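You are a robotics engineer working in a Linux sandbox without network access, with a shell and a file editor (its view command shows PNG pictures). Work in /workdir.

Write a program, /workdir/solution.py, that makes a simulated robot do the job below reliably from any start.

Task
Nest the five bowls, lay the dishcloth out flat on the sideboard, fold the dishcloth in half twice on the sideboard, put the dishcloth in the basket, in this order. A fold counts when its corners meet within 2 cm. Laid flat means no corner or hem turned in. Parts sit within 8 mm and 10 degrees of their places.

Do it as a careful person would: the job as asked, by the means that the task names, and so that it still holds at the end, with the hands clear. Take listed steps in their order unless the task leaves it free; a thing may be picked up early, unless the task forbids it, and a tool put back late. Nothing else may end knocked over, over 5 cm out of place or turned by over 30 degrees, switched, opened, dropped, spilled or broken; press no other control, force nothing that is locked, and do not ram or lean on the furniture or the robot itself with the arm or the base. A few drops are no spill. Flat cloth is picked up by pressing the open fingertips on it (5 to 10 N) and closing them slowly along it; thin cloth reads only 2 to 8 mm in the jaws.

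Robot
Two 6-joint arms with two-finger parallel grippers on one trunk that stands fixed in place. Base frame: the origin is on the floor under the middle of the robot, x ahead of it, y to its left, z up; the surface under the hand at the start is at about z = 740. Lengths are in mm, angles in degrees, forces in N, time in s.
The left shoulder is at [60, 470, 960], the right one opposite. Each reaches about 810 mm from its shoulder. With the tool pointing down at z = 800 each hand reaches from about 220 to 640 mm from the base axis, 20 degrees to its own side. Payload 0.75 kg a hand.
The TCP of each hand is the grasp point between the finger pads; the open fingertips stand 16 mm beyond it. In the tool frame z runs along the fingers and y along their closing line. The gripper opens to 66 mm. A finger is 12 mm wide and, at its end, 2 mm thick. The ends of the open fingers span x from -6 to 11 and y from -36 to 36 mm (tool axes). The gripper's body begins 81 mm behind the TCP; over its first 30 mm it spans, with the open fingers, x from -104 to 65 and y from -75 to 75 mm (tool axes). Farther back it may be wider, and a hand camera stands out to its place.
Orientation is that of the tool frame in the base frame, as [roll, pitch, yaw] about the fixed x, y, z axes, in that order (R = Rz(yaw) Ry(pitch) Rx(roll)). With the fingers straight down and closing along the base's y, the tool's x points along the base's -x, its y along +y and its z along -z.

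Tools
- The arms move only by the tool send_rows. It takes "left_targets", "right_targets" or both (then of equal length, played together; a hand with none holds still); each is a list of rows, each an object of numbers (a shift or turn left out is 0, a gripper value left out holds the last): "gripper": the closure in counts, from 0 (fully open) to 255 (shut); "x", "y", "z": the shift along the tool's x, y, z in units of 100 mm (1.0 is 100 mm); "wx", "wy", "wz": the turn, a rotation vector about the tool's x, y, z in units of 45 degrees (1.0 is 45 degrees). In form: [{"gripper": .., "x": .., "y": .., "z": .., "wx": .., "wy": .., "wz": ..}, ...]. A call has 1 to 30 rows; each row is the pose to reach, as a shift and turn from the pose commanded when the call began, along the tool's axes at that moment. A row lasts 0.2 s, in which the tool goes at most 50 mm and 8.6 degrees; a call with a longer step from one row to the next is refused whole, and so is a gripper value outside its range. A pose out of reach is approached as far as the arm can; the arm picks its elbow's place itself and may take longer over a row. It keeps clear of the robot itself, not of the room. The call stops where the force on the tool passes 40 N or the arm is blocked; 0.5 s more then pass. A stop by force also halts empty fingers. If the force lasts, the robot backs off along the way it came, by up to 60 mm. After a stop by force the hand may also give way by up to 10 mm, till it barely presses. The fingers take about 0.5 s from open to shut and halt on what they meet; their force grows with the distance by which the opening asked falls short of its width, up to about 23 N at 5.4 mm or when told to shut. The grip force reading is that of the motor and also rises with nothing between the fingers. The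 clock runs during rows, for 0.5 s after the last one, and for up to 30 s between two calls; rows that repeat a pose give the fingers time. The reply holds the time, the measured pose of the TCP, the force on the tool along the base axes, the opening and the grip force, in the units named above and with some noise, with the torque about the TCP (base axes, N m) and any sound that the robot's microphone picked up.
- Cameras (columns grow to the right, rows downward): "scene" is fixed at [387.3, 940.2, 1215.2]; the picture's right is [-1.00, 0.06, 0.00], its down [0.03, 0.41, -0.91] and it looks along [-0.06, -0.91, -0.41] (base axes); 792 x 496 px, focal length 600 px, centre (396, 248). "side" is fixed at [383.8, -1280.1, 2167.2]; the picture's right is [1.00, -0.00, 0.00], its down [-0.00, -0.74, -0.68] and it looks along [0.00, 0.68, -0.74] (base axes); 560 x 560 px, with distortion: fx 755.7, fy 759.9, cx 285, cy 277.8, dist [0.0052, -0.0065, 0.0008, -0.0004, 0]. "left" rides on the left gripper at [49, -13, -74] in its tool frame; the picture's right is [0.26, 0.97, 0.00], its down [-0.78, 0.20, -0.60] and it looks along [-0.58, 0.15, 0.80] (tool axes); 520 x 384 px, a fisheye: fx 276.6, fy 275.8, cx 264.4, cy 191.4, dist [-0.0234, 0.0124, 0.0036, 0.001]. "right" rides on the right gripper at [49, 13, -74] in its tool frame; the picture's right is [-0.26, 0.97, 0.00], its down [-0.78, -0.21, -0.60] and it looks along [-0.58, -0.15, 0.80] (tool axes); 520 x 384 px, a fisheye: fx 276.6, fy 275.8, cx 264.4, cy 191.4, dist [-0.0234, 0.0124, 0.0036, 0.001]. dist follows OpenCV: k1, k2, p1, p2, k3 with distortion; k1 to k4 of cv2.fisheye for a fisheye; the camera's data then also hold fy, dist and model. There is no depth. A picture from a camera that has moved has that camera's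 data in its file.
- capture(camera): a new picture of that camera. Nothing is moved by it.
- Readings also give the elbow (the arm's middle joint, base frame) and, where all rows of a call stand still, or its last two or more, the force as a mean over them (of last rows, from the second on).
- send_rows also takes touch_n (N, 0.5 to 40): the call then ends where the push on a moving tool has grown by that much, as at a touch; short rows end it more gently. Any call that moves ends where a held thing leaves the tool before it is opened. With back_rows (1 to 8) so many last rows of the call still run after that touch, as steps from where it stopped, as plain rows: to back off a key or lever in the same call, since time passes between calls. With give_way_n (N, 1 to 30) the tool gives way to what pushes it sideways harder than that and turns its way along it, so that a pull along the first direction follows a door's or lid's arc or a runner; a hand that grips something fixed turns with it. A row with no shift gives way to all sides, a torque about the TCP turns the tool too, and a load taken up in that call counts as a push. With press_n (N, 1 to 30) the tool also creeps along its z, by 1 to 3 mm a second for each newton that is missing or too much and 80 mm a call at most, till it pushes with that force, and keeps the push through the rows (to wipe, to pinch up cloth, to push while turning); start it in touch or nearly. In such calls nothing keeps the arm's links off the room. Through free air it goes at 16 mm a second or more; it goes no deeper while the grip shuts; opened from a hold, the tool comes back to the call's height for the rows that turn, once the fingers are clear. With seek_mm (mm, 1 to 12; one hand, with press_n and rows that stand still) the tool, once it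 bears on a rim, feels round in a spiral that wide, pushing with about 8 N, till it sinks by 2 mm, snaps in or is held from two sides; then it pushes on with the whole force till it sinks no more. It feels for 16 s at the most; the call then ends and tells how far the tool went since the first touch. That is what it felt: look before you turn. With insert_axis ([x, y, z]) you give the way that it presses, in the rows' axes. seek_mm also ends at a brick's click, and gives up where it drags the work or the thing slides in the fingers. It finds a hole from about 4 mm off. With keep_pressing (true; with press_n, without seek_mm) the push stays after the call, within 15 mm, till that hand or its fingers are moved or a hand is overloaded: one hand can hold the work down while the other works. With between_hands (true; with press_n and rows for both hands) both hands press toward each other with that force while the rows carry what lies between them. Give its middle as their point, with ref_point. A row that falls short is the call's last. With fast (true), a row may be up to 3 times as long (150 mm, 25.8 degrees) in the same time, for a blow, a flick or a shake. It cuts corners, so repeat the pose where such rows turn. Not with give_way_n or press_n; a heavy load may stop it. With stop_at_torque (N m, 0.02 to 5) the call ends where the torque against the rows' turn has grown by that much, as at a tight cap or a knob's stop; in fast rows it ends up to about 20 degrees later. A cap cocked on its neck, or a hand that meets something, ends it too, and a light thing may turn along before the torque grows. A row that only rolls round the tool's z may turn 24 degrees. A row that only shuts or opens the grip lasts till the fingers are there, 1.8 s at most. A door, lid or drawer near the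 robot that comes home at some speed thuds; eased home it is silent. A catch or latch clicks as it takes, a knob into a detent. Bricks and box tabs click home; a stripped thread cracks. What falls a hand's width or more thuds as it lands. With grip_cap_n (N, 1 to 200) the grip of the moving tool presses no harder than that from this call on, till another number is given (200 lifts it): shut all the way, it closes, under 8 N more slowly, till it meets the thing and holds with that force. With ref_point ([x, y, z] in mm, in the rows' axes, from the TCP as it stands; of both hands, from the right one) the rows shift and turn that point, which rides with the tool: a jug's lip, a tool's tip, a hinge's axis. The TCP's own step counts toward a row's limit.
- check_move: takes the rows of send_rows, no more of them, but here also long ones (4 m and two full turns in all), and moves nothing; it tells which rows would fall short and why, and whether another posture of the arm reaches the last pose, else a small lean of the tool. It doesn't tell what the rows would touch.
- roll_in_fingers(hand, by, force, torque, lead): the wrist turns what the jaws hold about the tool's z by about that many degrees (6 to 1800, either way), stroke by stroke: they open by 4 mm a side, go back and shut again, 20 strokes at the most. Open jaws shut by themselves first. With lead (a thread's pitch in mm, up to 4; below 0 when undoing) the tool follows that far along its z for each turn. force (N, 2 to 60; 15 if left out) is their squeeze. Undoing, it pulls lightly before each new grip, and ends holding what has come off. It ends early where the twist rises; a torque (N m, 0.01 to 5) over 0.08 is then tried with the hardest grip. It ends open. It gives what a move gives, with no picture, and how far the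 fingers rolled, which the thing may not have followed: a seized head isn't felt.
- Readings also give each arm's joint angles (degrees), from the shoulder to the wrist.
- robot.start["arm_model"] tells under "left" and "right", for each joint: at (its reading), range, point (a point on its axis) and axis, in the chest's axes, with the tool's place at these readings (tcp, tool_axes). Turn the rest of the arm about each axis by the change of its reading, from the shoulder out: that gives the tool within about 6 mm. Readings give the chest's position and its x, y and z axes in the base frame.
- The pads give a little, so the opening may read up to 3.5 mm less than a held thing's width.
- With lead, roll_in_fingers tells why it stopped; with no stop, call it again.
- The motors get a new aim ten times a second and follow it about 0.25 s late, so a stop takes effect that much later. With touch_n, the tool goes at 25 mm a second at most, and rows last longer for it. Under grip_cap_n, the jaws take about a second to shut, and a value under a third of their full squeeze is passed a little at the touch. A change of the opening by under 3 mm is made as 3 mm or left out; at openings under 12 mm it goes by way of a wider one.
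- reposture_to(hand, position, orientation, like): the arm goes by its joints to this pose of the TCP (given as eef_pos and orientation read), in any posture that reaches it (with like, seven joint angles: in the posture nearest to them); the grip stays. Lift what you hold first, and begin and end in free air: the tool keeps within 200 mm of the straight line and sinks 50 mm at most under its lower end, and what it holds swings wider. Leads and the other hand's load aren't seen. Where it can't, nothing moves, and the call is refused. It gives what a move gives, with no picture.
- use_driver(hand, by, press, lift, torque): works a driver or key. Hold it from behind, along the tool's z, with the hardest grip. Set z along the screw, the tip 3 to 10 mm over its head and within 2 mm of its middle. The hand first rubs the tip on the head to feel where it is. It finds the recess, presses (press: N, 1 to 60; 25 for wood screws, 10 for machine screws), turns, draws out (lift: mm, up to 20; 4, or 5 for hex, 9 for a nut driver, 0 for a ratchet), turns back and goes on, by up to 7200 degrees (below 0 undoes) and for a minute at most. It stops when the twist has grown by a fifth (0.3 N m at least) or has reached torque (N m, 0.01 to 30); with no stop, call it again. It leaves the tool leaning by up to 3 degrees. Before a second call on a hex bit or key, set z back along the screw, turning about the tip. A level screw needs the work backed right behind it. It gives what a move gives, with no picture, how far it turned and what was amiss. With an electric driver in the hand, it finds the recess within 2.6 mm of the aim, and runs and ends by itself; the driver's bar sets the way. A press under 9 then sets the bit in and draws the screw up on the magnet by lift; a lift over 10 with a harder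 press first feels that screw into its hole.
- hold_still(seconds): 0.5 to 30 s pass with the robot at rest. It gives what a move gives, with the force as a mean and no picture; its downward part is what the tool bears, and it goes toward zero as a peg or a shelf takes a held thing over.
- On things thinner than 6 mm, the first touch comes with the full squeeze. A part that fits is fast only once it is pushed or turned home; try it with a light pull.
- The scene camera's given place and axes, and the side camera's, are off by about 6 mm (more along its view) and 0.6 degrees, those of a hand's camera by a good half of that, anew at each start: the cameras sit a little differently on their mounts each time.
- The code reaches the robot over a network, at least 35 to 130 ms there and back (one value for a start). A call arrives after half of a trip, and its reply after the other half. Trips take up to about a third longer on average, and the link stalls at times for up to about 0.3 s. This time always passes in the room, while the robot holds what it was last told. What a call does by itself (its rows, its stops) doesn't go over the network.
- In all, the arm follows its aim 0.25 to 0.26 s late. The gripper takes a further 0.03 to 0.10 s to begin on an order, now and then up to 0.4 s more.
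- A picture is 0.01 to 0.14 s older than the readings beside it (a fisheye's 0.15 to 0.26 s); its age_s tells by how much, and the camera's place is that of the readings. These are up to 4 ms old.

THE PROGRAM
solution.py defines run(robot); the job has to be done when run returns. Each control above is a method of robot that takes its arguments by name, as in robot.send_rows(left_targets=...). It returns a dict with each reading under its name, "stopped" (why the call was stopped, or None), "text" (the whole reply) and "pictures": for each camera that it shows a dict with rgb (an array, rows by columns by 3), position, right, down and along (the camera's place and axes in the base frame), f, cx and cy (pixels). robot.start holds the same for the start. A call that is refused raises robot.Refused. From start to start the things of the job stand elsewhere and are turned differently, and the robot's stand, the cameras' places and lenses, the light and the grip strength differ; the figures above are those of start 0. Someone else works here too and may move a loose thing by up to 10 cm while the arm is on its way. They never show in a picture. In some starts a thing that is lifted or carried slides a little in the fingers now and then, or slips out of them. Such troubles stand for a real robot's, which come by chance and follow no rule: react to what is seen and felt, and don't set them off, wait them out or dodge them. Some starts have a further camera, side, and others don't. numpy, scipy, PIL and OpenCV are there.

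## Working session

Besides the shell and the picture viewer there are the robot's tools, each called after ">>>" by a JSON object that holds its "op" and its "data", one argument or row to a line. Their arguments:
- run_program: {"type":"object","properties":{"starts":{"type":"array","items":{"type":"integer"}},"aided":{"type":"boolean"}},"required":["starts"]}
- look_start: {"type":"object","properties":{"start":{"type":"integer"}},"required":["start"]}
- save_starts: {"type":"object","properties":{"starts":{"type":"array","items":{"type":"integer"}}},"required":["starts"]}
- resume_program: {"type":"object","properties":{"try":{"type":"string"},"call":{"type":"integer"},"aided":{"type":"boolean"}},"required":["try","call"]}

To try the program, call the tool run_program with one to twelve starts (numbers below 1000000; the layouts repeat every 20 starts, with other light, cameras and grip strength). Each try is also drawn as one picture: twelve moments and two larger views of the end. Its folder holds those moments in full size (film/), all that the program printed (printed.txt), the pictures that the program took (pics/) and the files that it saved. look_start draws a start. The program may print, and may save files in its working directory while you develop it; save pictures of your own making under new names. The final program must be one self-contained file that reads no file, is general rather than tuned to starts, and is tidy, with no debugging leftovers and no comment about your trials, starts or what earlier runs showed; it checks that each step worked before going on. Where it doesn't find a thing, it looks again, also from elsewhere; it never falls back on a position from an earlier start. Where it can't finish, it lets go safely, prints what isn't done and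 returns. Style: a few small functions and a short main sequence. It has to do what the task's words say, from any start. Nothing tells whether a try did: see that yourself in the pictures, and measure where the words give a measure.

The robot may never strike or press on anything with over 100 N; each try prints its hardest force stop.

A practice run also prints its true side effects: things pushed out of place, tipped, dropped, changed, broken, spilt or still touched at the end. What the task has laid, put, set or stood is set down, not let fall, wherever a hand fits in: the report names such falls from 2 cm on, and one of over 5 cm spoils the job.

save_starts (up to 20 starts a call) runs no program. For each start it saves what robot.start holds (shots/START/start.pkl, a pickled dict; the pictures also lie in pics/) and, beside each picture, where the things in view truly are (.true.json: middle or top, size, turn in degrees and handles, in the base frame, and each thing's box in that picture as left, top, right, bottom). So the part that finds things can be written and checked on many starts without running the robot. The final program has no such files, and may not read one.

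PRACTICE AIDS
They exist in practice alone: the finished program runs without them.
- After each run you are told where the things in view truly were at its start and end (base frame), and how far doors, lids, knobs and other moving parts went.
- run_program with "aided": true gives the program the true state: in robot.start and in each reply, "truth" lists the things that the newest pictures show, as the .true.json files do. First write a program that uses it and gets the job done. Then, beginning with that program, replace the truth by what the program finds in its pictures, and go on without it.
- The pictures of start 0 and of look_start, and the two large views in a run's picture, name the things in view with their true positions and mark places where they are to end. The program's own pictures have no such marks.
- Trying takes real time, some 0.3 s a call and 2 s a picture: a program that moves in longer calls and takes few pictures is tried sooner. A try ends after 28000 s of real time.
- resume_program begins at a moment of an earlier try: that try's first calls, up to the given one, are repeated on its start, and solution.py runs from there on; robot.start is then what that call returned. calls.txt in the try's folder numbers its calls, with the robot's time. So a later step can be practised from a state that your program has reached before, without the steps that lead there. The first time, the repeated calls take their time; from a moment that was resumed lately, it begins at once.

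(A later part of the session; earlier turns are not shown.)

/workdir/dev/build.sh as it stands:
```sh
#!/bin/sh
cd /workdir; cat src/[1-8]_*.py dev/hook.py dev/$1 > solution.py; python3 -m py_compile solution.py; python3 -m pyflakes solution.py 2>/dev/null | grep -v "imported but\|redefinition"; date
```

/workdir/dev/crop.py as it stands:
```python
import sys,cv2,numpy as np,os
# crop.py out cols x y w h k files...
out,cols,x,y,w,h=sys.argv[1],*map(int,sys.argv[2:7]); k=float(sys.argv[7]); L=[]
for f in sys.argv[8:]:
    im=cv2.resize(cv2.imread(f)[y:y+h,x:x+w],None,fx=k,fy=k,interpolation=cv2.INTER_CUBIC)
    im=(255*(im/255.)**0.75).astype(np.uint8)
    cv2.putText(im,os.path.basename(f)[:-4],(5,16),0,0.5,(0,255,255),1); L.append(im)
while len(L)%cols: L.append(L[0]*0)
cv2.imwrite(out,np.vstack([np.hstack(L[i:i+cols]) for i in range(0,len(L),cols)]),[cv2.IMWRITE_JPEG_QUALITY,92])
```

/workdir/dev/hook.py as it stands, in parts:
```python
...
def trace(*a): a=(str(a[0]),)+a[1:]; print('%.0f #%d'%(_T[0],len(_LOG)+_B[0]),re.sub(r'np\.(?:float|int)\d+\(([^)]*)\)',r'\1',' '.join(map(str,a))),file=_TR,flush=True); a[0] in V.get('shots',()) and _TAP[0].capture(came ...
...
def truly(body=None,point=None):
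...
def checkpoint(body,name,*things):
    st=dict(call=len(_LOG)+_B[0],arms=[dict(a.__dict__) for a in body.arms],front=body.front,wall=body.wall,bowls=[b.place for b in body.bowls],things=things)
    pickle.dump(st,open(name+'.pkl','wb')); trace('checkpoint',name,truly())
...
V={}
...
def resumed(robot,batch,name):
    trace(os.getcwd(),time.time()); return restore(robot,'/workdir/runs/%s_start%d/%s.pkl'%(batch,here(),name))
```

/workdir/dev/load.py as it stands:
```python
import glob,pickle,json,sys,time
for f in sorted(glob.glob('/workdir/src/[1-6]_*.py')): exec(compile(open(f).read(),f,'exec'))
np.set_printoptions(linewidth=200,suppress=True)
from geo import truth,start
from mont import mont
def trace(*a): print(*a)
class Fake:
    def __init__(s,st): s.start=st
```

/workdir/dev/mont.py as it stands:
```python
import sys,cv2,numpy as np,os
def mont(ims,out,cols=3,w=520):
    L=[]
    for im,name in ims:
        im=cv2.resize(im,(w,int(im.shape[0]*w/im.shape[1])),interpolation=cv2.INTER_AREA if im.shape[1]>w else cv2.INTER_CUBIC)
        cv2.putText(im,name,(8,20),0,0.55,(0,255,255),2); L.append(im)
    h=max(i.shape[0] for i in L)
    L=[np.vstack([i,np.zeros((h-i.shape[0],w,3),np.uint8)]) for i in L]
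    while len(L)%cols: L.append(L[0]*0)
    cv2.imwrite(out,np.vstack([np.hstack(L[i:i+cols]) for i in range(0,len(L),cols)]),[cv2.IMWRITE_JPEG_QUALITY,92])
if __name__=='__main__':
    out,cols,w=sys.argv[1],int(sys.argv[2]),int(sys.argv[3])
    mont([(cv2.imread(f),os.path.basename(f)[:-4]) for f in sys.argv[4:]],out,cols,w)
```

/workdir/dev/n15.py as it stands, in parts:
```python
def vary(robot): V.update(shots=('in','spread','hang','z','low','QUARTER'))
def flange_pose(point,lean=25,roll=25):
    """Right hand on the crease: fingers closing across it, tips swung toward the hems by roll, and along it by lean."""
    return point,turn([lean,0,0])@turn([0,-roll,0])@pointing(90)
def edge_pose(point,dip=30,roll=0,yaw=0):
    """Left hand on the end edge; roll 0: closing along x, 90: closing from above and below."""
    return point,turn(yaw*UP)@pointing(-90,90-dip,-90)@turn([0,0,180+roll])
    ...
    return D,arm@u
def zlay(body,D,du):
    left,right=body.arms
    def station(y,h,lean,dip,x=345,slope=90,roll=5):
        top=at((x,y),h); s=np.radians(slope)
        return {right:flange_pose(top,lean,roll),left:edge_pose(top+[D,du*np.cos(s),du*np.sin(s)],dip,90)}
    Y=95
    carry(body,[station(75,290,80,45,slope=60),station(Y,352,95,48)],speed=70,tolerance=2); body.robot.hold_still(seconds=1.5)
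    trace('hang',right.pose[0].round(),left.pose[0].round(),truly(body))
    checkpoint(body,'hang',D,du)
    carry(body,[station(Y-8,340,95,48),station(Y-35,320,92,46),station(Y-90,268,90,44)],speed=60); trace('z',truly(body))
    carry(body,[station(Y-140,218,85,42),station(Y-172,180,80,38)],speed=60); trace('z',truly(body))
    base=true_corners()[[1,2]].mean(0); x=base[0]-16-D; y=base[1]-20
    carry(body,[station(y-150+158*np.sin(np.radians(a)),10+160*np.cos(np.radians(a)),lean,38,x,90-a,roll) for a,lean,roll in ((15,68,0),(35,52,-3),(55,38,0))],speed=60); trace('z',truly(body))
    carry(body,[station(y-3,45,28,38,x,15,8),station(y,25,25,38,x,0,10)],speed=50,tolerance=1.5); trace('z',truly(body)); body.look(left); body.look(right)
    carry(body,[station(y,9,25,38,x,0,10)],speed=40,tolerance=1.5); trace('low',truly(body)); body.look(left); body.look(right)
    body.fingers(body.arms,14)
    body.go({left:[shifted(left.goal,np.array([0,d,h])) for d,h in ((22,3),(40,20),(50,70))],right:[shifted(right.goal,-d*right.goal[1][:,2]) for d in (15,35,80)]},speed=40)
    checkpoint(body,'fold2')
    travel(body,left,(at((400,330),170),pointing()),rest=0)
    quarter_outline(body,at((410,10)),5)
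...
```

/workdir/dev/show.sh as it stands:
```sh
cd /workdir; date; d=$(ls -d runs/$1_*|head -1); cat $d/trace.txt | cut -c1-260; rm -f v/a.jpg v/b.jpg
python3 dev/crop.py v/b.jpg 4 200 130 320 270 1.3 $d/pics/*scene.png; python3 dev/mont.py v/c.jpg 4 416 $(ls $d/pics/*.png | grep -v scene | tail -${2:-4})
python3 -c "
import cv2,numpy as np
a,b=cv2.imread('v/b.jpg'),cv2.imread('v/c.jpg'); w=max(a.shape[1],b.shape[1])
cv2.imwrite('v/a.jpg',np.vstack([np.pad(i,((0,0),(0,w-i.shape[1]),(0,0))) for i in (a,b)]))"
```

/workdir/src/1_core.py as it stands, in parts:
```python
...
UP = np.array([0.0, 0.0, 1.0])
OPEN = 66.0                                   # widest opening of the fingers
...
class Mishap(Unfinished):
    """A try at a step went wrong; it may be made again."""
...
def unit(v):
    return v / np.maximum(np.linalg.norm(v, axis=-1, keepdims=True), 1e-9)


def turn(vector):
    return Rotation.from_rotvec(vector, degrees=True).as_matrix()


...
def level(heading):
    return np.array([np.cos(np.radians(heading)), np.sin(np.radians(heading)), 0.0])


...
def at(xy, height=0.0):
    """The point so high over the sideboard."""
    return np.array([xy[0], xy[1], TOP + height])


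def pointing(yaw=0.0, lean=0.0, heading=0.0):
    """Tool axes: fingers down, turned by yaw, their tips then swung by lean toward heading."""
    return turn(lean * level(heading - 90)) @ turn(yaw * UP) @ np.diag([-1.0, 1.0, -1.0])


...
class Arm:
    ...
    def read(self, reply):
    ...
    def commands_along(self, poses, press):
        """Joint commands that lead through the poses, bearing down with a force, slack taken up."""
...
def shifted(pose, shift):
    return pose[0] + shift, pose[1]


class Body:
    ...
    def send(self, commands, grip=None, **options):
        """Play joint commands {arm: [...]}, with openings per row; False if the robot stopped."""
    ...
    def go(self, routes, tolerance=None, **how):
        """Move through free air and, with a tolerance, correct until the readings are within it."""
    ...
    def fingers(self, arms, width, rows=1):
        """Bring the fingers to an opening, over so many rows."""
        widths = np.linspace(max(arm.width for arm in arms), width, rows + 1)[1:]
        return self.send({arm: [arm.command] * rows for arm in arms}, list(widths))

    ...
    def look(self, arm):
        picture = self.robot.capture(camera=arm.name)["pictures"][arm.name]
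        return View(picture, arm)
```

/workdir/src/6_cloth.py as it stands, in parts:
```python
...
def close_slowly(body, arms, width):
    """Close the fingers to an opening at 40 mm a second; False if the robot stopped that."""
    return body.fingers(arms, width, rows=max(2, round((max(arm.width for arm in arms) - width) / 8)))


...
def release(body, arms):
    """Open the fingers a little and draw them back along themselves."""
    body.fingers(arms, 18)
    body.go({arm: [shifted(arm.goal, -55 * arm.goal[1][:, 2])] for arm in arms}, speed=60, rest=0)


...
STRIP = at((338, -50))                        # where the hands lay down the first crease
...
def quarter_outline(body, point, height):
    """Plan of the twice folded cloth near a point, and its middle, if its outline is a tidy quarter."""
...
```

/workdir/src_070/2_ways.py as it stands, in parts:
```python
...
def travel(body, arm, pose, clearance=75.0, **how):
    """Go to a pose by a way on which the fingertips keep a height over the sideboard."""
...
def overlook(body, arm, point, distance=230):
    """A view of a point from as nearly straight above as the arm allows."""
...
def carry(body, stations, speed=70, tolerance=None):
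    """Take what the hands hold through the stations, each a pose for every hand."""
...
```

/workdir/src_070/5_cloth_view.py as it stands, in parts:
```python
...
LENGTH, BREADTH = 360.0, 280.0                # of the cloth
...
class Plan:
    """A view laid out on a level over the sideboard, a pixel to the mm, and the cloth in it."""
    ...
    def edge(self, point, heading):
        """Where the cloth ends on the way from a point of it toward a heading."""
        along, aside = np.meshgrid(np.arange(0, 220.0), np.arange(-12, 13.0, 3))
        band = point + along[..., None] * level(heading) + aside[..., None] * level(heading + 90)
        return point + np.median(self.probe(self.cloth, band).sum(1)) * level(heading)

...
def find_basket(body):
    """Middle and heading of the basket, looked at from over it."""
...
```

View /workdir/v/a.jpg

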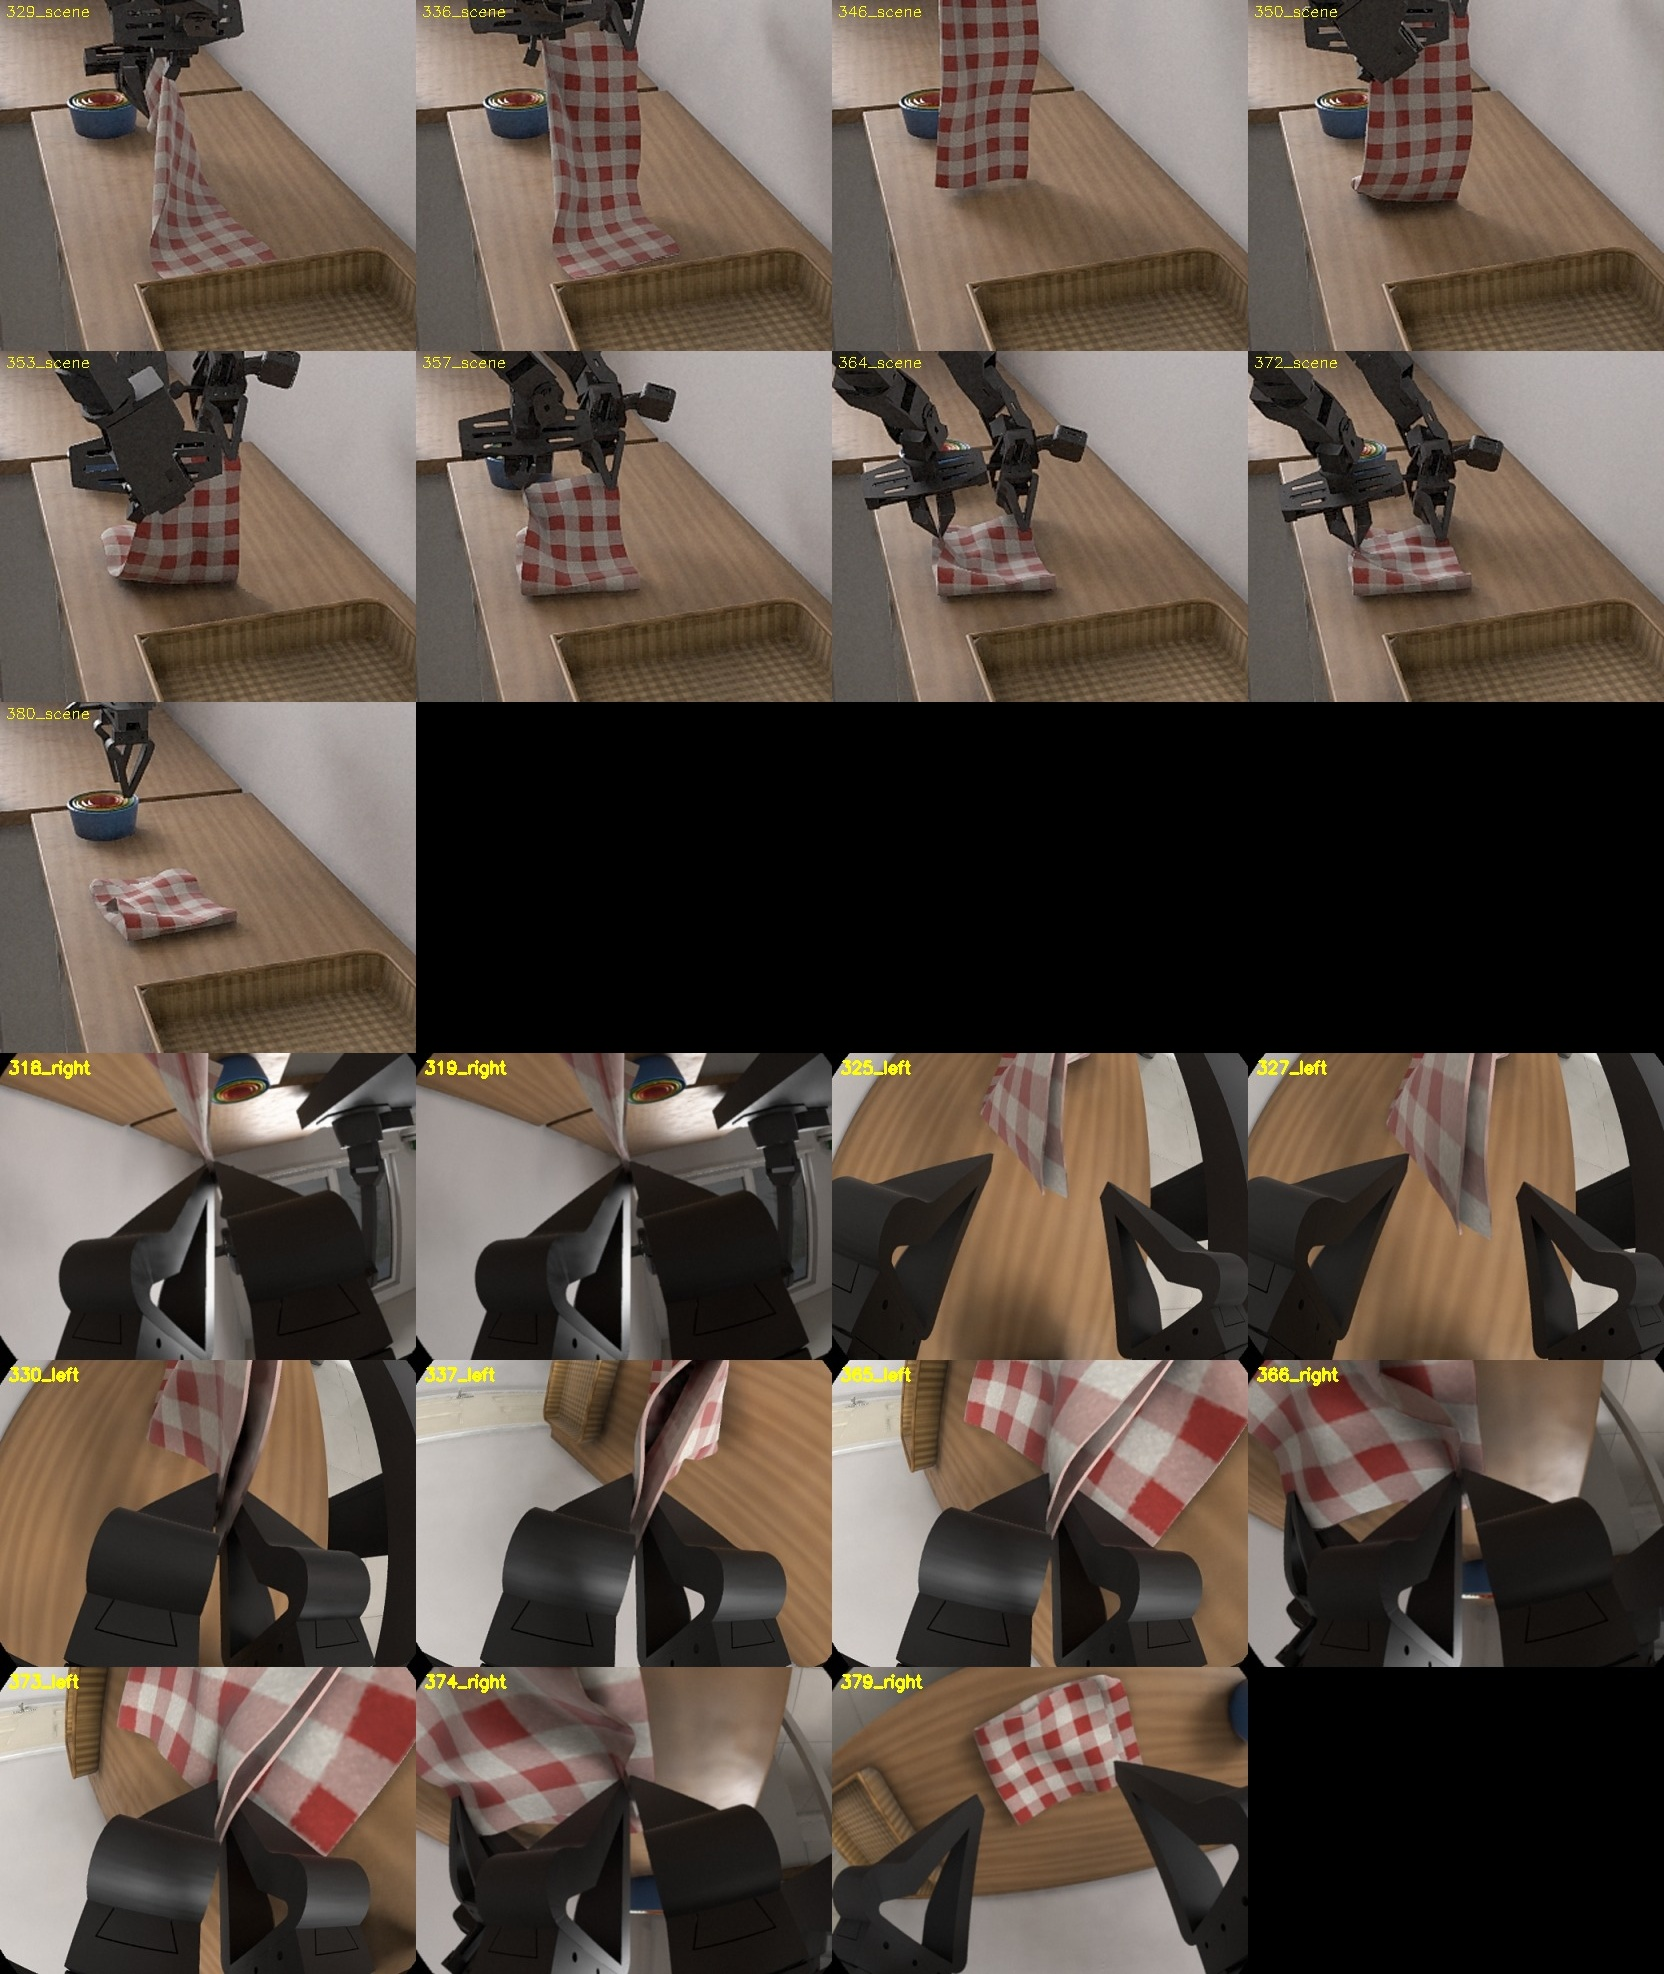

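```bash
cd /workdir
python3 - <<'E'
s=open('dev/n15.py').read()
s=s[:s.index('def zlay')].replace("shots=('in','spread','hang','z','low','QUARTER')","shots=('z',)")
s+='''
def job(body,D,du):
    left,right=body.arms
    def station(y,h,lean,dip,x=345,slope=90,roll=5):
        top=at((x,y),h); s=np.radians(slope)
        return {right:flange_pose(top,lean,roll),left:edge_pose(top+[D,du*np.cos(s),du*np.sin(s)],dip,90)}
    for name,way,speed in (('A',((200,356),(140,342),(80,326),(40,300),(0,262)),60),('B',((160,352),(120,342),(80,332),(40,300),(0,262)),60),('C',((220,356),(150,336),(80,316),(40,290),(0,255)),60),('D',((200,356),(140,342),(80,326),(40,300),(0,262)),150)):
        carry(body,[station(100,356,95,48),station(*way[0],95,48)],speed=70,tolerance=2); body.robot.hold_still(seconds=2)
        trace(name,'hang',truly(body))
        if speed>100: carry(body,[station(y,h,95,48) for y,h in way[1:]],speed=speed)
        else:
          for y,h in way[1:]:
            carry(body,[station(y,h,95,48)],speed=speed); trace(name,y,h,truly(body))
        trace('z',truly(body))
def main(robot):
    body,things=resumed(robot,'086','hang')
    try: job(body,*things)
    except Unfinished as why: trace('UNFINISHED',why)
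'''
open('dev/n16.py','w').write(s)
E
sh dev/build.sh n16.py
```

```text
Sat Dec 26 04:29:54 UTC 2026
```

>>> {"op": "resume_program", "data": {
  "try": "086_start115",
  "call": 305,
  "aided": true
}}

```text
start 115: the program ran to its end; ended at 486 s after 37 calls; force stops 0; side effects: dish cloth is still touched; picture: runs/087_start115/film.png
truly, at the start (base frame, mm): blue prep bowl middle [358.0, 226.0, 765.0], turned -93.0 degrees; green prep bowl middle [552.0, 358.0, 763.0], turned -93.0 degrees; yellow prep bowl middle [417.0, 358.0, 761.0], turned -78.0 degrees; orange prep bowl middle [481.0, 238.0, 759.0], turned -82.0 degrees; red prep bowl middle [537.0, 131.0, 757.0], turned -105.0 degrees; dishcloth middle [417.0, -28.0, 753.0], its own corners [[337.0, 77.0, 741.0], [332.0, -116.0, 741.0], [520.0, -131.0, 751.0], [513.0, 60.0, 741.0]], 40% lying open; sideboard top [448.0, -30.0, 740.0], turned 90.0 degrees; cloth basket top [440.0, -355.0, 744.0], turned -90.0 degrees; basket middle [440.0, -355.0, 762.0], turned -90.0 degrees
truly, at the end (base frame, mm): blue prep bowl middle [359.0, 317.0, 765.0], turned -94.0 degrees; green prep bowl middle [360.0, 319.0, 767.0], turned -97.0 degrees; yellow prep bowl middle [358.0, 318.0, 769.0], turned -82.0 degrees; orange prep bowl middle [359.0, 321.0, 771.0], turned -55.0 degrees; red prep bowl middle [360.0, 319.0, 773.0], turned -170.0 degrees; dishcloth middle [385.0, 20.0, 847.0], its own corners [[466.0, 21.0, 1001.0], [430.0, 109.0, 743.0], [431.0, 106.0, 741.0], [467.0, 15.0, 997.0]], 18% lying open; sideboard top [448.0, -30.0, 740.0], turned 90.0 degrees; cloth basket top [440.0, -355.0, 744.0], turned -90.0 degrees; basket middle [440.0, -355.0, 762.0],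 turned -90.0 degrees
```

```bash
cd /workdir; cut -c1-150 runs/087_start115/trace.txt
```

```text
0 #0 /workdir/runs/087_start115 1798259522.191802
433 #310 A hang | GAPS [2, -6, -4] [-2, -23, -3] NL [467, 220, 1098] NR [442, 204, 751] top 1110 open 0.08
435 #311 A 140 342 | GAPS [2, -6, -4] [7, -26, 0] NL [466, 161, 1083] NR [450, 160, 741] top 1091 open 0.08
437 #312 A 80 326 | GAPS [1, -6, -4] [0, -8, 0] NL [467, 101, 1067] NR [443, 127, 741] top 1078 open 0.10
439 #313 A 40 300 | GAPS [1, -6, -4] [0, -6, -2] NL [467, 61, 1040] NR [437, 117, 743] top 1054 open 0.14
441 #314 A 0 262 | GAPS [1, -6, -4] [1, -5, -2] NL [467, 21, 1002] NR [433, 110, 743] top 1018 open 0.19
441 #314 z | GAPS [1, -6, -4] [1, -5, -2] NL [467, 21, 1002] NR [433, 110, 743] top 1018 open 0.19
449 #319 B hang | GAPS [2, -6, -5] [-2, -18, -4] NL [467, 179, 1093] NR [438, 163, 746] top 1106 open 0.08
450 #320 B 120 342 | GAPS [2, -6, -5] [8, -13, 0] NL [466, 140, 1083] NR [448, 150, 741] top 1092 open 0.07
452 #321 B 80 332 | GAPS [1, -6, -4] [4, -16, 0] NL [467, 101, 1072] NR [442, 122, 741] top 1083 open 0.10
454 #322 B 40 300 | GAPS [1, -6, -4] [3, -10, -2] NL [467, 61, 1040] NR [436, 112, 743] top 1053 open 0.13
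456 #323 B 0 262 | GAPS [2, -5, -4] [3, -10, -3] NL [466, 20, 1001] NR [431, 104, 744] top 1018 open 0.19
456 #323 z | GAPS [2, -5, -4] [3, -10, -3] NL [466, 20, 1001] NR [431, 104, 744] top 1018 open 0.19
465 #328 C hang | GAPS [1, -6, -4] [0, -18, -4] NL [467, 240, 1098] NR [445, 223, 751] top 1109 open 0.07
467 #329 C 150 336 | GAPS [1, -7, -3] [1, -5, 0] NL [467, 171, 1077] NR [456, 183, 741] top 1084 open 0.08
469 #330 C 80 316 | GAPS [1, -6, -4] [0, -4, -2] NL [468, 100, 1057] NR [437, 145, 743] top 1067 open 0.11
471 #331 C 40 290 | GAPS [1, -6, -5] [0, -3, -2] NL [467, 61, 1031] NR [435, 133, 743] top 1043 open 0.16
472 #332 C 0 255 | GAPS [1, -6, -5] [-1, -2, -2] NL [467, 21, 995] NR [434, 125, 743] top 1011 open 0.21
472 #332 z | GAPS [1, -6, -5] [-1, -2, -2] NL [467, 21, 995] NR [434, 125, 743] top 1011 open 0.21
481 #337 D hang | GAPS [1, -6, -5] [1, -18, -5] NL [466, 220, 1098] NR [442, 204, 751] top 1109 open 0.08
486 #341 z | GAPS [1, -6, -4] [1, -3, -2] NL [466, 21, 1001] NR [430, 109, 743] top 1017 open 0.18
```

```bash
cd /workdir
sed -n 1,110p src/3_view.py; cat dev/views.py
```

```text
# ---------------------------------------------------------------- pictures

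FINGER_CORNER = np.array([9.0, 33.0, 15.0])   # an open finger's corner nearest to the camera
FINGER_HULL = np.array([[10, -1, 16], [-2, -1, 16], [10, 3, 16], [23, 18, -40], [30, 22, -50],
                        [30, -1, -50], [-17, -1, -55], [-12, 0, -80], [10, 30, -75]], float)


class View:
    """A hand camera's picture, with the arm's state when it was taken."""

    def __init__(self, picture, arm):
        self.arm, self.joints, self.width = arm, arm.joints, arm.width
        self.rgb = cv2.GaussianBlur(picture["rgb"].astype(np.float32), (0, 0), 0.7)
        hue, self.saturation, self.value = cv2.split(cv2.cvtColor(self.rgb, cv2.COLOR_RGB2HSV))
        self.hue = np.where(hue > 300, hue - 360, hue)
        self.focal = np.array([picture["f"], picture["fy"]])
        self.centre = np.array([picture["cx"], picture["cy"]])
        self.bend = np.r_[np.array(picture["dist"])[::-1], 1.0]
        self.place()

    def place(self):
        """Work out the camera's pose from the arm's present calibration."""
        tcp, axes, _ = self.arm.chain(self.joints + self.arm.offset)
        self.tool = tcp, axes
        self.eye, self.axes = tcp + axes @ self.arm.mount[0], axes @ self.arm.mount[1]

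    def pixels(self, points):
        local = (points - self.eye) @ self.axes
        angle = np.arctan2(np.linalg.norm(local[..., :2], axis=-1), local[..., 2])[..., None]
        return unit(local[..., :2]) * angle * np.polyval(self.bend, angle ** 2) * self.focal + self.centre

    def sights(self, pixels):
        """Directions of the pixels in the camera's own axes."""
        plane = (pixels - self.centre) / self.focal
        angle = bent = np.linalg.norm(plane, axis=-1, keepdims=True)
        for _ in range(4):
            angle = bent / np.polyval(self.bend, angle ** 2)
        return np.concatenate([unit(plane) * np.sin(angle), np.cos(angle)], axis=-1)

    def on_level(self, pixels, height=0.0):
        rays = self.sights(pixels) @ self.axes.T
        return self.eye + rays * (TOP + height - self.eye[2]) / np.minimum(rays[..., 2:], -1e-3)

    def tool_pixels(self, points):
        return self.pixels(self.tool[0] + points @ self.tool[1].T)

    def hidden(self):
        """Mask of the picture's border and of what the fingers cover."""
        mask = np.ones(self.value.shape, np.uint8)
        mask[2:-2, 2:-2] = self.value[2:-2, 2:-2] < 12
        share = np.linspace(0, 1, 12)[:, None, None, None]
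        for side in (-1, 1):
            hull = (FINGER_HULL + [0, self.width / 2, 0]) * [1, side, 1]
            lines = (hull[:, None] * share + hull * (1 - share)).reshape(-1, 3)
            cv2.fillConvexPoly(mask, cv2.convexHull(self.tool_pixels(lines).astype(np.int32)), 1)
        return grow(mask, 3)

    def coloured(self, low, high, least, most=1.0):
        """Mask of a range of hue and saturation."""
        return ((self.hue >= low) & (self.hue <= high) & (self.saturation >= least)
                & (self.saturation <= most) & (self.value > 20))

    def outline(self, contour, barred):
        """Sub-pixel sights along a contour, off the barred mask, weighted by the edge's sharpness."""
        along = np.roll(contour, -4, 0) - np.roll(contour, 4, 0)
        keep = ~barred[contour[:, 1], contour[:, 0]] & (np.arange(len(contour)) % 3 == 0)
        points, across = contour[keep], unit(along[keep, ::-1] * [-1.0, 1.0])
        if len(points) < 8:
            return np.zeros((0, 3)), np.zeros(0)
        steps = np.arange(-3, 3.1, 0.25)
        profile = sample(self.rgb, points[:, None] + across[:, None] * steps[:, None])
        slope = np.linalg.norm(profile[:, 4:] - profile[:, :-4], axis=2)
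        peak = np.maximum(slope - 0.85 * slope.max(1, keepdims=True), 0) + 1e-9
        shift = peak @ steps[2:-2] / peak.sum(1)
        return self.sights(points + across * shift[:, None]), np.clip(slope.max(1) / 15, 0.1, 1)


def sample(image, pixels):
    pixels = pixels.astype(np.float32)
    return cv2.remap(image, pixels[..., 0], pixels[..., 1], cv2.INTER_LINEAR)


def disc(radius):
    return cv2.getStructuringElement(cv2.MORPH_ELLIPSE, (2 * radius + 1,) * 2)


def grow(mask, radius):
    return cv2.dilate(mask.astype(np.uint8), disc(radius)) > 0


def shrink(mask, radius):
    return cv2.erode(mask.astype(np.uint8), disc(radius)) > 0


def contours(mask, least_area):
    """Outer contours of a mask, the largest first."""
    found, _ = cv2.findContours(mask.astype(np.uint8), cv2.RETR_EXTERNAL, cv2.CHAIN_APPROX_NONE)
    found = sorted(found, key=cv2.contourArea, reverse=True)
    return [contour[:, 0] for contour in found if cv2.contourArea(contour) >= least_area]


# ---------------------------------------------------------------- seeing the bowls

class Bowl:
    """A bowl of the set: a cone's frustum of known size and colour, and where its foot is."""

    def __init__(self, name, rim, height, foot, colour):
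        self.name, self.rim, self.height, self.colour = name, rim, height, colour
        self.flare = (rim - foot) / height
        self.place = None
"""load the views of a run: views(run) -> list of View-like"""
from load import *
from PIL import Image
class RV(View):
    def __init__(s,path,rec):
        pic=json.load(open(path[:-4]+'.json')); pic=pic.get('camera_data',pic); pic['rgb']=np.array(Image.open(path).convert('RGB'))
        s.path=path; s.raw=pic['rgb']; s.rec=rec
        class A: pass
        a=A(); a.joints=rec[2]; a.width=rec[3]; a.name=rec[1]; a.side=1 if rec[1]=='left' else -1
        View.__init__(s,pic,a)
    def place(s): s.eye,s.axes,s.tool=s.rec[4:7]
def views(run):
    import os
    d='/workdir/runs/'+run; log,V=pickle.load(open(d+'/log.pkl','rb'))
    fs=[f for f in sorted(glob.glob(d+'/pics/*.png')) if ('left' in f[-9:] or 'right' in f[-10:])]
    fs=fs[len(fs)-len(V):]
    return [RV(f,r) for f,r in zip(fs,V)],log
def topview(v,x0=240,x1=650,y0=-300,y1=200,h=1,res=1.0,img=None):
    X,Y=np.meshgrid(np.arange(x1,x0,-res),np.arange(y1,y0,-res),indexing='ij')
    P=np.stack([X,Y,np.full(X.shape,TOP+h)],-1)
    return sample(v.raw if img is None else img,v.pixels(P))
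def save(path,ims,cols):
    h=max(i.shape[0] for i in ims); w=max(i.shape[1] for i in ims); rows=-(-len(ims)//cols)
    out=np.zeros((h*rows,w*cols,3),np.uint8)
    for k,i in enumerate(ims):
        if i.ndim==2: i=np.dstack([i.astype(np.uint8)*(255 if i.dtype==bool else 1)]*3)
        out[k//cols*h:k//cols*h+i.shape[0],k%cols*w:k%cols*w+i.shape[1]]=np.clip(i,0,255)
    Image.fromarray(out).save(path)
```

```bash
cd /workdir; cat > dev/n17.py <<'E'
def vary(robot): V.update(shots=('hang','hover','low','QUARTER','scooped','rim'))
def true_corners(): return np.array(_TAP[0].cloth['own_corners'])
def crease_hold(point,lean=25,roll=25):
    """Right hand on the first crease: its tips swung along it by lean, and toward the hems by roll."""
    return point,turn([lean,0,0])@turn([0,-roll,0])@pointing(90)
def corner_hold(point,dip=38,roll=90):
    """Left hand on the strip's end: closing along x at roll 0, from above and below at roll 90."""
    return point,pointing(-90,90-dip,-90)@turn([0,0,180+roll])
def scoop(body,arm,pose,opening=44):
    """Close on a crease from an opening, the lower fingertip staying at the pose's height."""
    def at_width(width,height=0): return shifted(pose,(height+abs(pose[1][2,1])*width/2)*UP)
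    travel(body,arm,at_width(opening,40),clearance=70,width=opening,rest=0)
    body.go({arm:[at_width(opening,12)]},speed=60,tolerance=1.2)
    body.go({arm:[at_width(opening)]},speed=30,tolerance=1.5); body.look(arm)
    widths=np.linspace(opening,0,7)[1:]
    commands,arm.aim,arm.lead=arm.commands_along([at_width(width) for width in widths],0)
    body.send({arm:commands},list(widths)); body.fingers([arm],0,rows=2)
    trace('scooped',arm.width,(arm.pose[0]-pose[0]).round(1),truly(body)); body.look(arm)
    if not arm.holding: raise Mishap('the fingers did not catch the dishcloth')
def raise_end(body):
    left,right=body.arms
    plan=Plan(overlook(body,left,STRIP+[10,LENGTH/2-10,0],200),body)
    end=plan.edge(STRIP+[35,LENGTH/2-50,0],90); crease=Plan(plan.view,body,14).edge(end-[0,18,0],180)
    trace('crease',end.round(1),crease.round(1),truly(body))
    spot=at(crease+[12,0,0],5)
    travel(body,left,(at((400,330),170),pointing()),rest=0)
    scoop(body,right,crease_hold(spot))
    carry(body,[{right:crease_hold(at(spot+[dx,dy,0],h),lean,roll)} for dx,dy,h,lean,roll in ((5,-2,30,28,15),(25,-12,90,38,0),(45,-35,150,50,-3),(50,-55,190,60,0),(50,-68,188,60,0))],speed=60,tolerance=1.5)
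def take_corner(body):
    left,right=body.arms
    top=right.pose[0]; guess=top+[-10,75,-100]
    u=np.array([0,0.79,0.61]); v=np.array([0,0.61,-0.79])
    for offset,dip in (((0,0,75),58),((0,40,25),38)):
        travel(body,left,corner_hold(guess+offset,dip,0),clearance=150 if dip>50 else 0,width=OPEN,rest=2); body.look(left)
        trace('hanging',(true_corners()[[0,3]]-top).round(1).tolist())
    corner=true_corners()[[0,3]].mean(0)
    grip=corner-19*u-15*v; grip[0]+=3
    pose=corner_hold(grip,38,0)
    body.go({left:[shifted(pose,30*u)]},speed=60,rest=0)
    body.go({left:[pose]},speed=40,tolerance=1.5)
    for _ in range(3):
        if close_slowly(body,[left],0): break
    trace('in',left.width,(left.pose[0]-grip).round(1),((true_corners()[[0,3]]-left.pose[0])@np.array([u,v]).T).round(1).tolist(),truly(body)); body.look(left)
    arm=grip-top; D=np.linalg.norm(arm)
    carry(body,[{right:crease_hold(top+[-0.5*a,0.3*a,0.5*a],60+a/9,a/9),left:corner_hold(top+[-0.5*a,0.3*a,0.5*a]+D*(unit(arm)*np.cos(np.radians(a))+np.sin(np.radians(a))*level(0)),38,a)} for a in (20,40,60,75,90)],speed=60)
    trace('spread',round(D),round(arm@u),truly(body))
    return D
def lay_over(body,D):
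    left,right=body.arms
    def station(y,h,lean,dip,x=350,roll=5,rise=0):
        return {right:crease_hold(at((x,y),h+rise),lean,roll),left:corner_hold(at((x+D,y),h),dip)}
    carry(body,[station(130,300,85,45),station(195,356,95,48)],speed=80,tolerance=2)
    trace('hang',right.pose[0].round(),left.pose[0].round(),truly(body))
    checkpoint(body,'hang',D)
    carry(body,[station(125,336,95,48),station(55,316,95,48),station(15,290,92,46),station(-25,255,90,44),station(-75,205,85,42),station(-92,180,80,38)],speed=70); trace('z',truly(body))
    y=80
    carry(body,[station(y-158+160*np.sin(np.radians(a)),12+166*np.cos(np.radians(a)),lean,38,roll=roll) for a,lean,roll in ((15,68,0),(35,52,-3),(55,38,0),(72,30,8))],speed=60,tolerance=1.5)
    trace('hover',left.pose[0].round(),truly(body)); body.look(left)
    base=true_corners()[[1,2]].mean(0); x=base[0]-15-D; y=base[1]-16
    carry(body,[station(y-2,35,26,38,x,12,5)],speed=50,tolerance=1.5); trace('z',left.pose[0].round(),truly(body)); body.look(left)
    carry(body,[station(y,14,25,38,x,15,8)],speed=40,tolerance=1.5); trace('low',left.pose[0].round(),truly(body)); body.look(left); body.look(right)
    body.go({left:[shifted(left.goal,3*UP)]},width=10,rest=3); trace('open',truly(body))
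    body.go({left:[shifted(left.goal,np.array([0,d,h])) for d,h in ((22,2),(40,20),(50,70))]},speed=40); trace('out',truly(body))
    release(body,[right])
    checkpoint(body,'fold2')
    travel(body,left,(at((400,330),170),pointing()),rest=0)
    return at((x+55,y-70))
def to_basket(body,point):
    arm=body.right
    basket,turned=find_basket(body)
    plan,middle,angle=quarter_outline(body,point,5)
    heading=(angle+45)%90-135
    crease=Plan(plan.view,body,14).edge(middle,heading)
    trace('crease2',crease.round(),round(heading,1))
    def hold(point,heading,lean): return point,pointing(heading+90,lean,heading+180)
    spot=at(crease-12*level(heading),5)
    scoop(body,arm,hold(spot,heading,30))
    ahead=level(turned-90)
    way=[hold(at(spot+12*level(heading),25),heading,35),hold(at((spot+basket-150*ahead)/2+[12,0,0],50),turned-90,35)]
    way+=[hold(at(basket+d*ahead+[aside,0,0],h),turned-90,lean) for d,aside,h,lean in ((-150,8,78,30),(-70,5,78,30),(0,0,68,22),(48,0,38,8),(72,0,14,0))]
    carry(body,[{arm:p} for p in way[:4]],speed=50); trace('rim',truly(body))
    carry(body,[{arm:p} for p in way[4:6]],speed=50,tolerance=3); trace('rim',truly(body))
    carry(body,[{arm:way[6]}],speed=50); trace('low',truly(body))
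    release(body,[arm]); quarter_outline(body,basket,12)
def job(body):
    raise_end(body)
    to_basket(body,lay_over(body,take_corner(body)))
def main(robot):
    body,_=resumed(robot,'070','fold1')
    try: job(body)
    except Unfinished as why: trace('UNFINISHED',why)
E
sed -i 's/STRIP+\[10,LENGTH/STRIP+[14+10,LENGTH/; s/STRIP+\[35,LENGTH/STRIP+[14+35,LENGTH/' dev/n17.py; sh dev/build.sh n17.py
```

```text
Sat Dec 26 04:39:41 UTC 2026
```

>>> {"op": "resume_program", "data": {
  "try": "070_start115",
  "call": 249,
  "aided": true
}}

```text
start 115: the program ran to its end; ended at 498 s after 104 calls; force stops 0; side effects: none; picture: runs/088_start115/film.png
truly, at the start (base frame, mm): blue prep bowl middle [358.0, 226.0, 765.0], turned -93.0 degrees; green prep bowl middle [552.0, 358.0, 763.0], turned -93.0 degrees; yellow prep bowl middle [417.0, 358.0, 761.0], turned -78.0 degrees; orange prep bowl middle [481.0, 238.0, 759.0], turned -82.0 degrees; red prep bowl middle [537.0, 131.0, 757.0], turned -105.0 degrees; dishcloth middle [417.0, -28.0, 753.0], its own corners [[337.0, 77.0, 741.0], [332.0, -116.0, 741.0], [520.0, -131.0, 751.0], [513.0, 60.0, 741.0]], 40% lying open; sideboard top [448.0, -30.0, 740.0], turned 90.0 degrees; cloth basket top [440.0, -355.0, 744.0], turned -90.0 degrees; basket middle [440.0, -355.0, 762.0], turned -90.0 degrees
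truly, at the end (base frame, mm): blue prep bowl middle [359.0, 317.0, 765.0], turned -94.0 degrees; green prep bowl middle [360.0, 319.0, 767.0], turned -97.0 degrees; yellow prep bowl middle [358.0, 318.0, 769.0], turned -82.0 degrees; orange prep bowl middle [359.0, 321.0, 771.0], turned -55.0 degrees; red prep bowl middle [360.0, 319.0, 773.0], turned -170.0 degrees; dishcloth middle [428.0, -356.0, 749.0], its own corners [[487.0, -252.0, 764.0], [495.0, -293.0, 746.0], [497.0, -294.0, 745.0], [486.0, -259.0, 750.0]], 29% lying open; sideboard top [448.0, -30.0, 740.0], turned 90.0 degrees; cloth basket top [440.0, -355.0, 744.0], turned -90.0 degrees; basket middle [440.0, -355.0, 762.0], turned -90.0 degrees
```

```bash
cd /workdir; sh dev/show.sh 088 12
```

```text
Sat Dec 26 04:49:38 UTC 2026
0 #0 /workdir/runs/088_start115 1798260004.9293036
366 #251 crease [387. 131. 740.] [340. 113. 740.] | GAPS [6, -3, 1] [2, 3, 1] NL [474, 135, 741] NR [475, -225, 741] top 757 open 0.51
380 #261 scooped 2.2 [0.7 1.8 3.6] | GAPS [-2, -1, 2] [2, 3, 1] NL [474, 135, 741] NR [475, -224, 741] top 757 open 0.50
394 #272 hanging [[-22.8, 75.2, -95.1], [-9.8, 73.2, -100.1]]
395 #274 hanging [[-21.8, 75.2, -94.1], [-9.8, 74.2, -99.1]]
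402 #278 in 2.5 [-1.2  0.5 -2.8] [[25.7, 11.0], [16.7, 12.9]] | GAPS [4, -6, -7] [1, 2, 1] NL [389, 123, 836] NR [482, -178, 741] top 948 open 0.29
409 #284 spread 110 -19 | GAPS [1, -9, -3] [2, 1, 1] NL [479, 92, 982] NR [470, -112, 741] top 990 open 0.29
415 #288 hang [ 351.  195. 1098.] [ 459.  195. 1097.] | GAPS [2, -8, -4] [-4, -19, -6] NL [471, 212, 1115] NR [487, 208, 772] top 1115 open 0.07
415 #289 checkpoint hang | GAPS [3, -8, -4] [-5, -16, -5] NL [471, 212, 1115] NR [487, 206, 771] top 1115 open 0.07
425 #295 z | GAPS [1, -9, -3] [1, 0, -2] NL [472, -70, 932] NR [477, 71, 743] top 939 open 0.28
434 #301 hover [461.  74. 804.] | SPREAD 81.5 at [475, 78, 779] [[-5, 16, 38], [3, -12, -36], [4, -12, -38], [-1, 8, 35]] top 817 open 0.25
440 #308 z [463.  49. 774.] | SPREAD 46.2 at [477, 65, 764] [[-3, 3, 23], [1, 1, -21], [1, 1, -23], [0, -4, 21]] top 796 open 0.23
444 #313 low [464.  50. 755.] | SPREAD 28.9 at [476, 64, 755] [[0, 6, 14], [-1, -2, -12], [-1, -2, -14], [2, -2, 11]] top 791 open 0.23
446 #317 open | SPREAD 26.0 at [474, 68, 752] [[1, 6, 12], [0, -2, -10], [1, -4, -12], [-2, 0, 10]] top 793 open 0.23
449 #318 out | SPREAD 33.1 at [468, 78, 744] [[-6, 16, -3], [7, -14, -1], [8, -14, -3], [-10, 10, 8]] top 794 open 0.24
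456 #320 checkpoint fold2 | SPREAD 48.7 at [467, 86, 744] [[-7, 25, -2], [8, -21, 0], [9, -21, -2], [-9, 18, 6]] top 793 open 0.25
463 #323 basket (array([ 437., -357.,  740.]), 0)
466 #325 QUARTER [403.   6.] [178. 153.] 89 20803 | SPREAD 48.7 at [467, 86, 744] [[-7, 25, -2], [8, -21, 0], [9, -21, -2], [-9, 18, 6]] top 793 open 0.25
466 #326 crease2 [401. -77. 740.] -91.4
477 #335 scooped 10.5 [3.2 1.7 4.1] | SPREAD 43.7 at [468, 84, 744] [[-6, 22, -3], [8, -19, -1], [8, -19, -3], [-10, 17, 8]] top 790 open 0.25
486 #341 rim | SPREAD 59.0 at [489, -147, 742] [[-13, 29, -1], [12, -23, 1], [13, -24, -1], [-11, 19, 1]] top 834 open 0.23
491 #345 rim | SPREAD 44.4 at [496, -264, 761] [[0, 14, 19], [2, -11, -14], [4, -13, -16], [-4, 11, 10]] top 791 open 0.25
493 #347 low | SPREAD 47.2 at [491, -274, 752] [[-4, 22, 12], [4, -18, -6], [6, -20, -6], [-6, 16, 0]] top 778 open 0.28
498 #352 QUARTER [ 425. -352.] [144. 203.] 5 25025 | SPREAD 47.2 at [491, -274, 751] [[-4, 22, 13], [4, -18, -5], [6, -20, -6], [-5, 16, -1]] top 775 open 0.29
```

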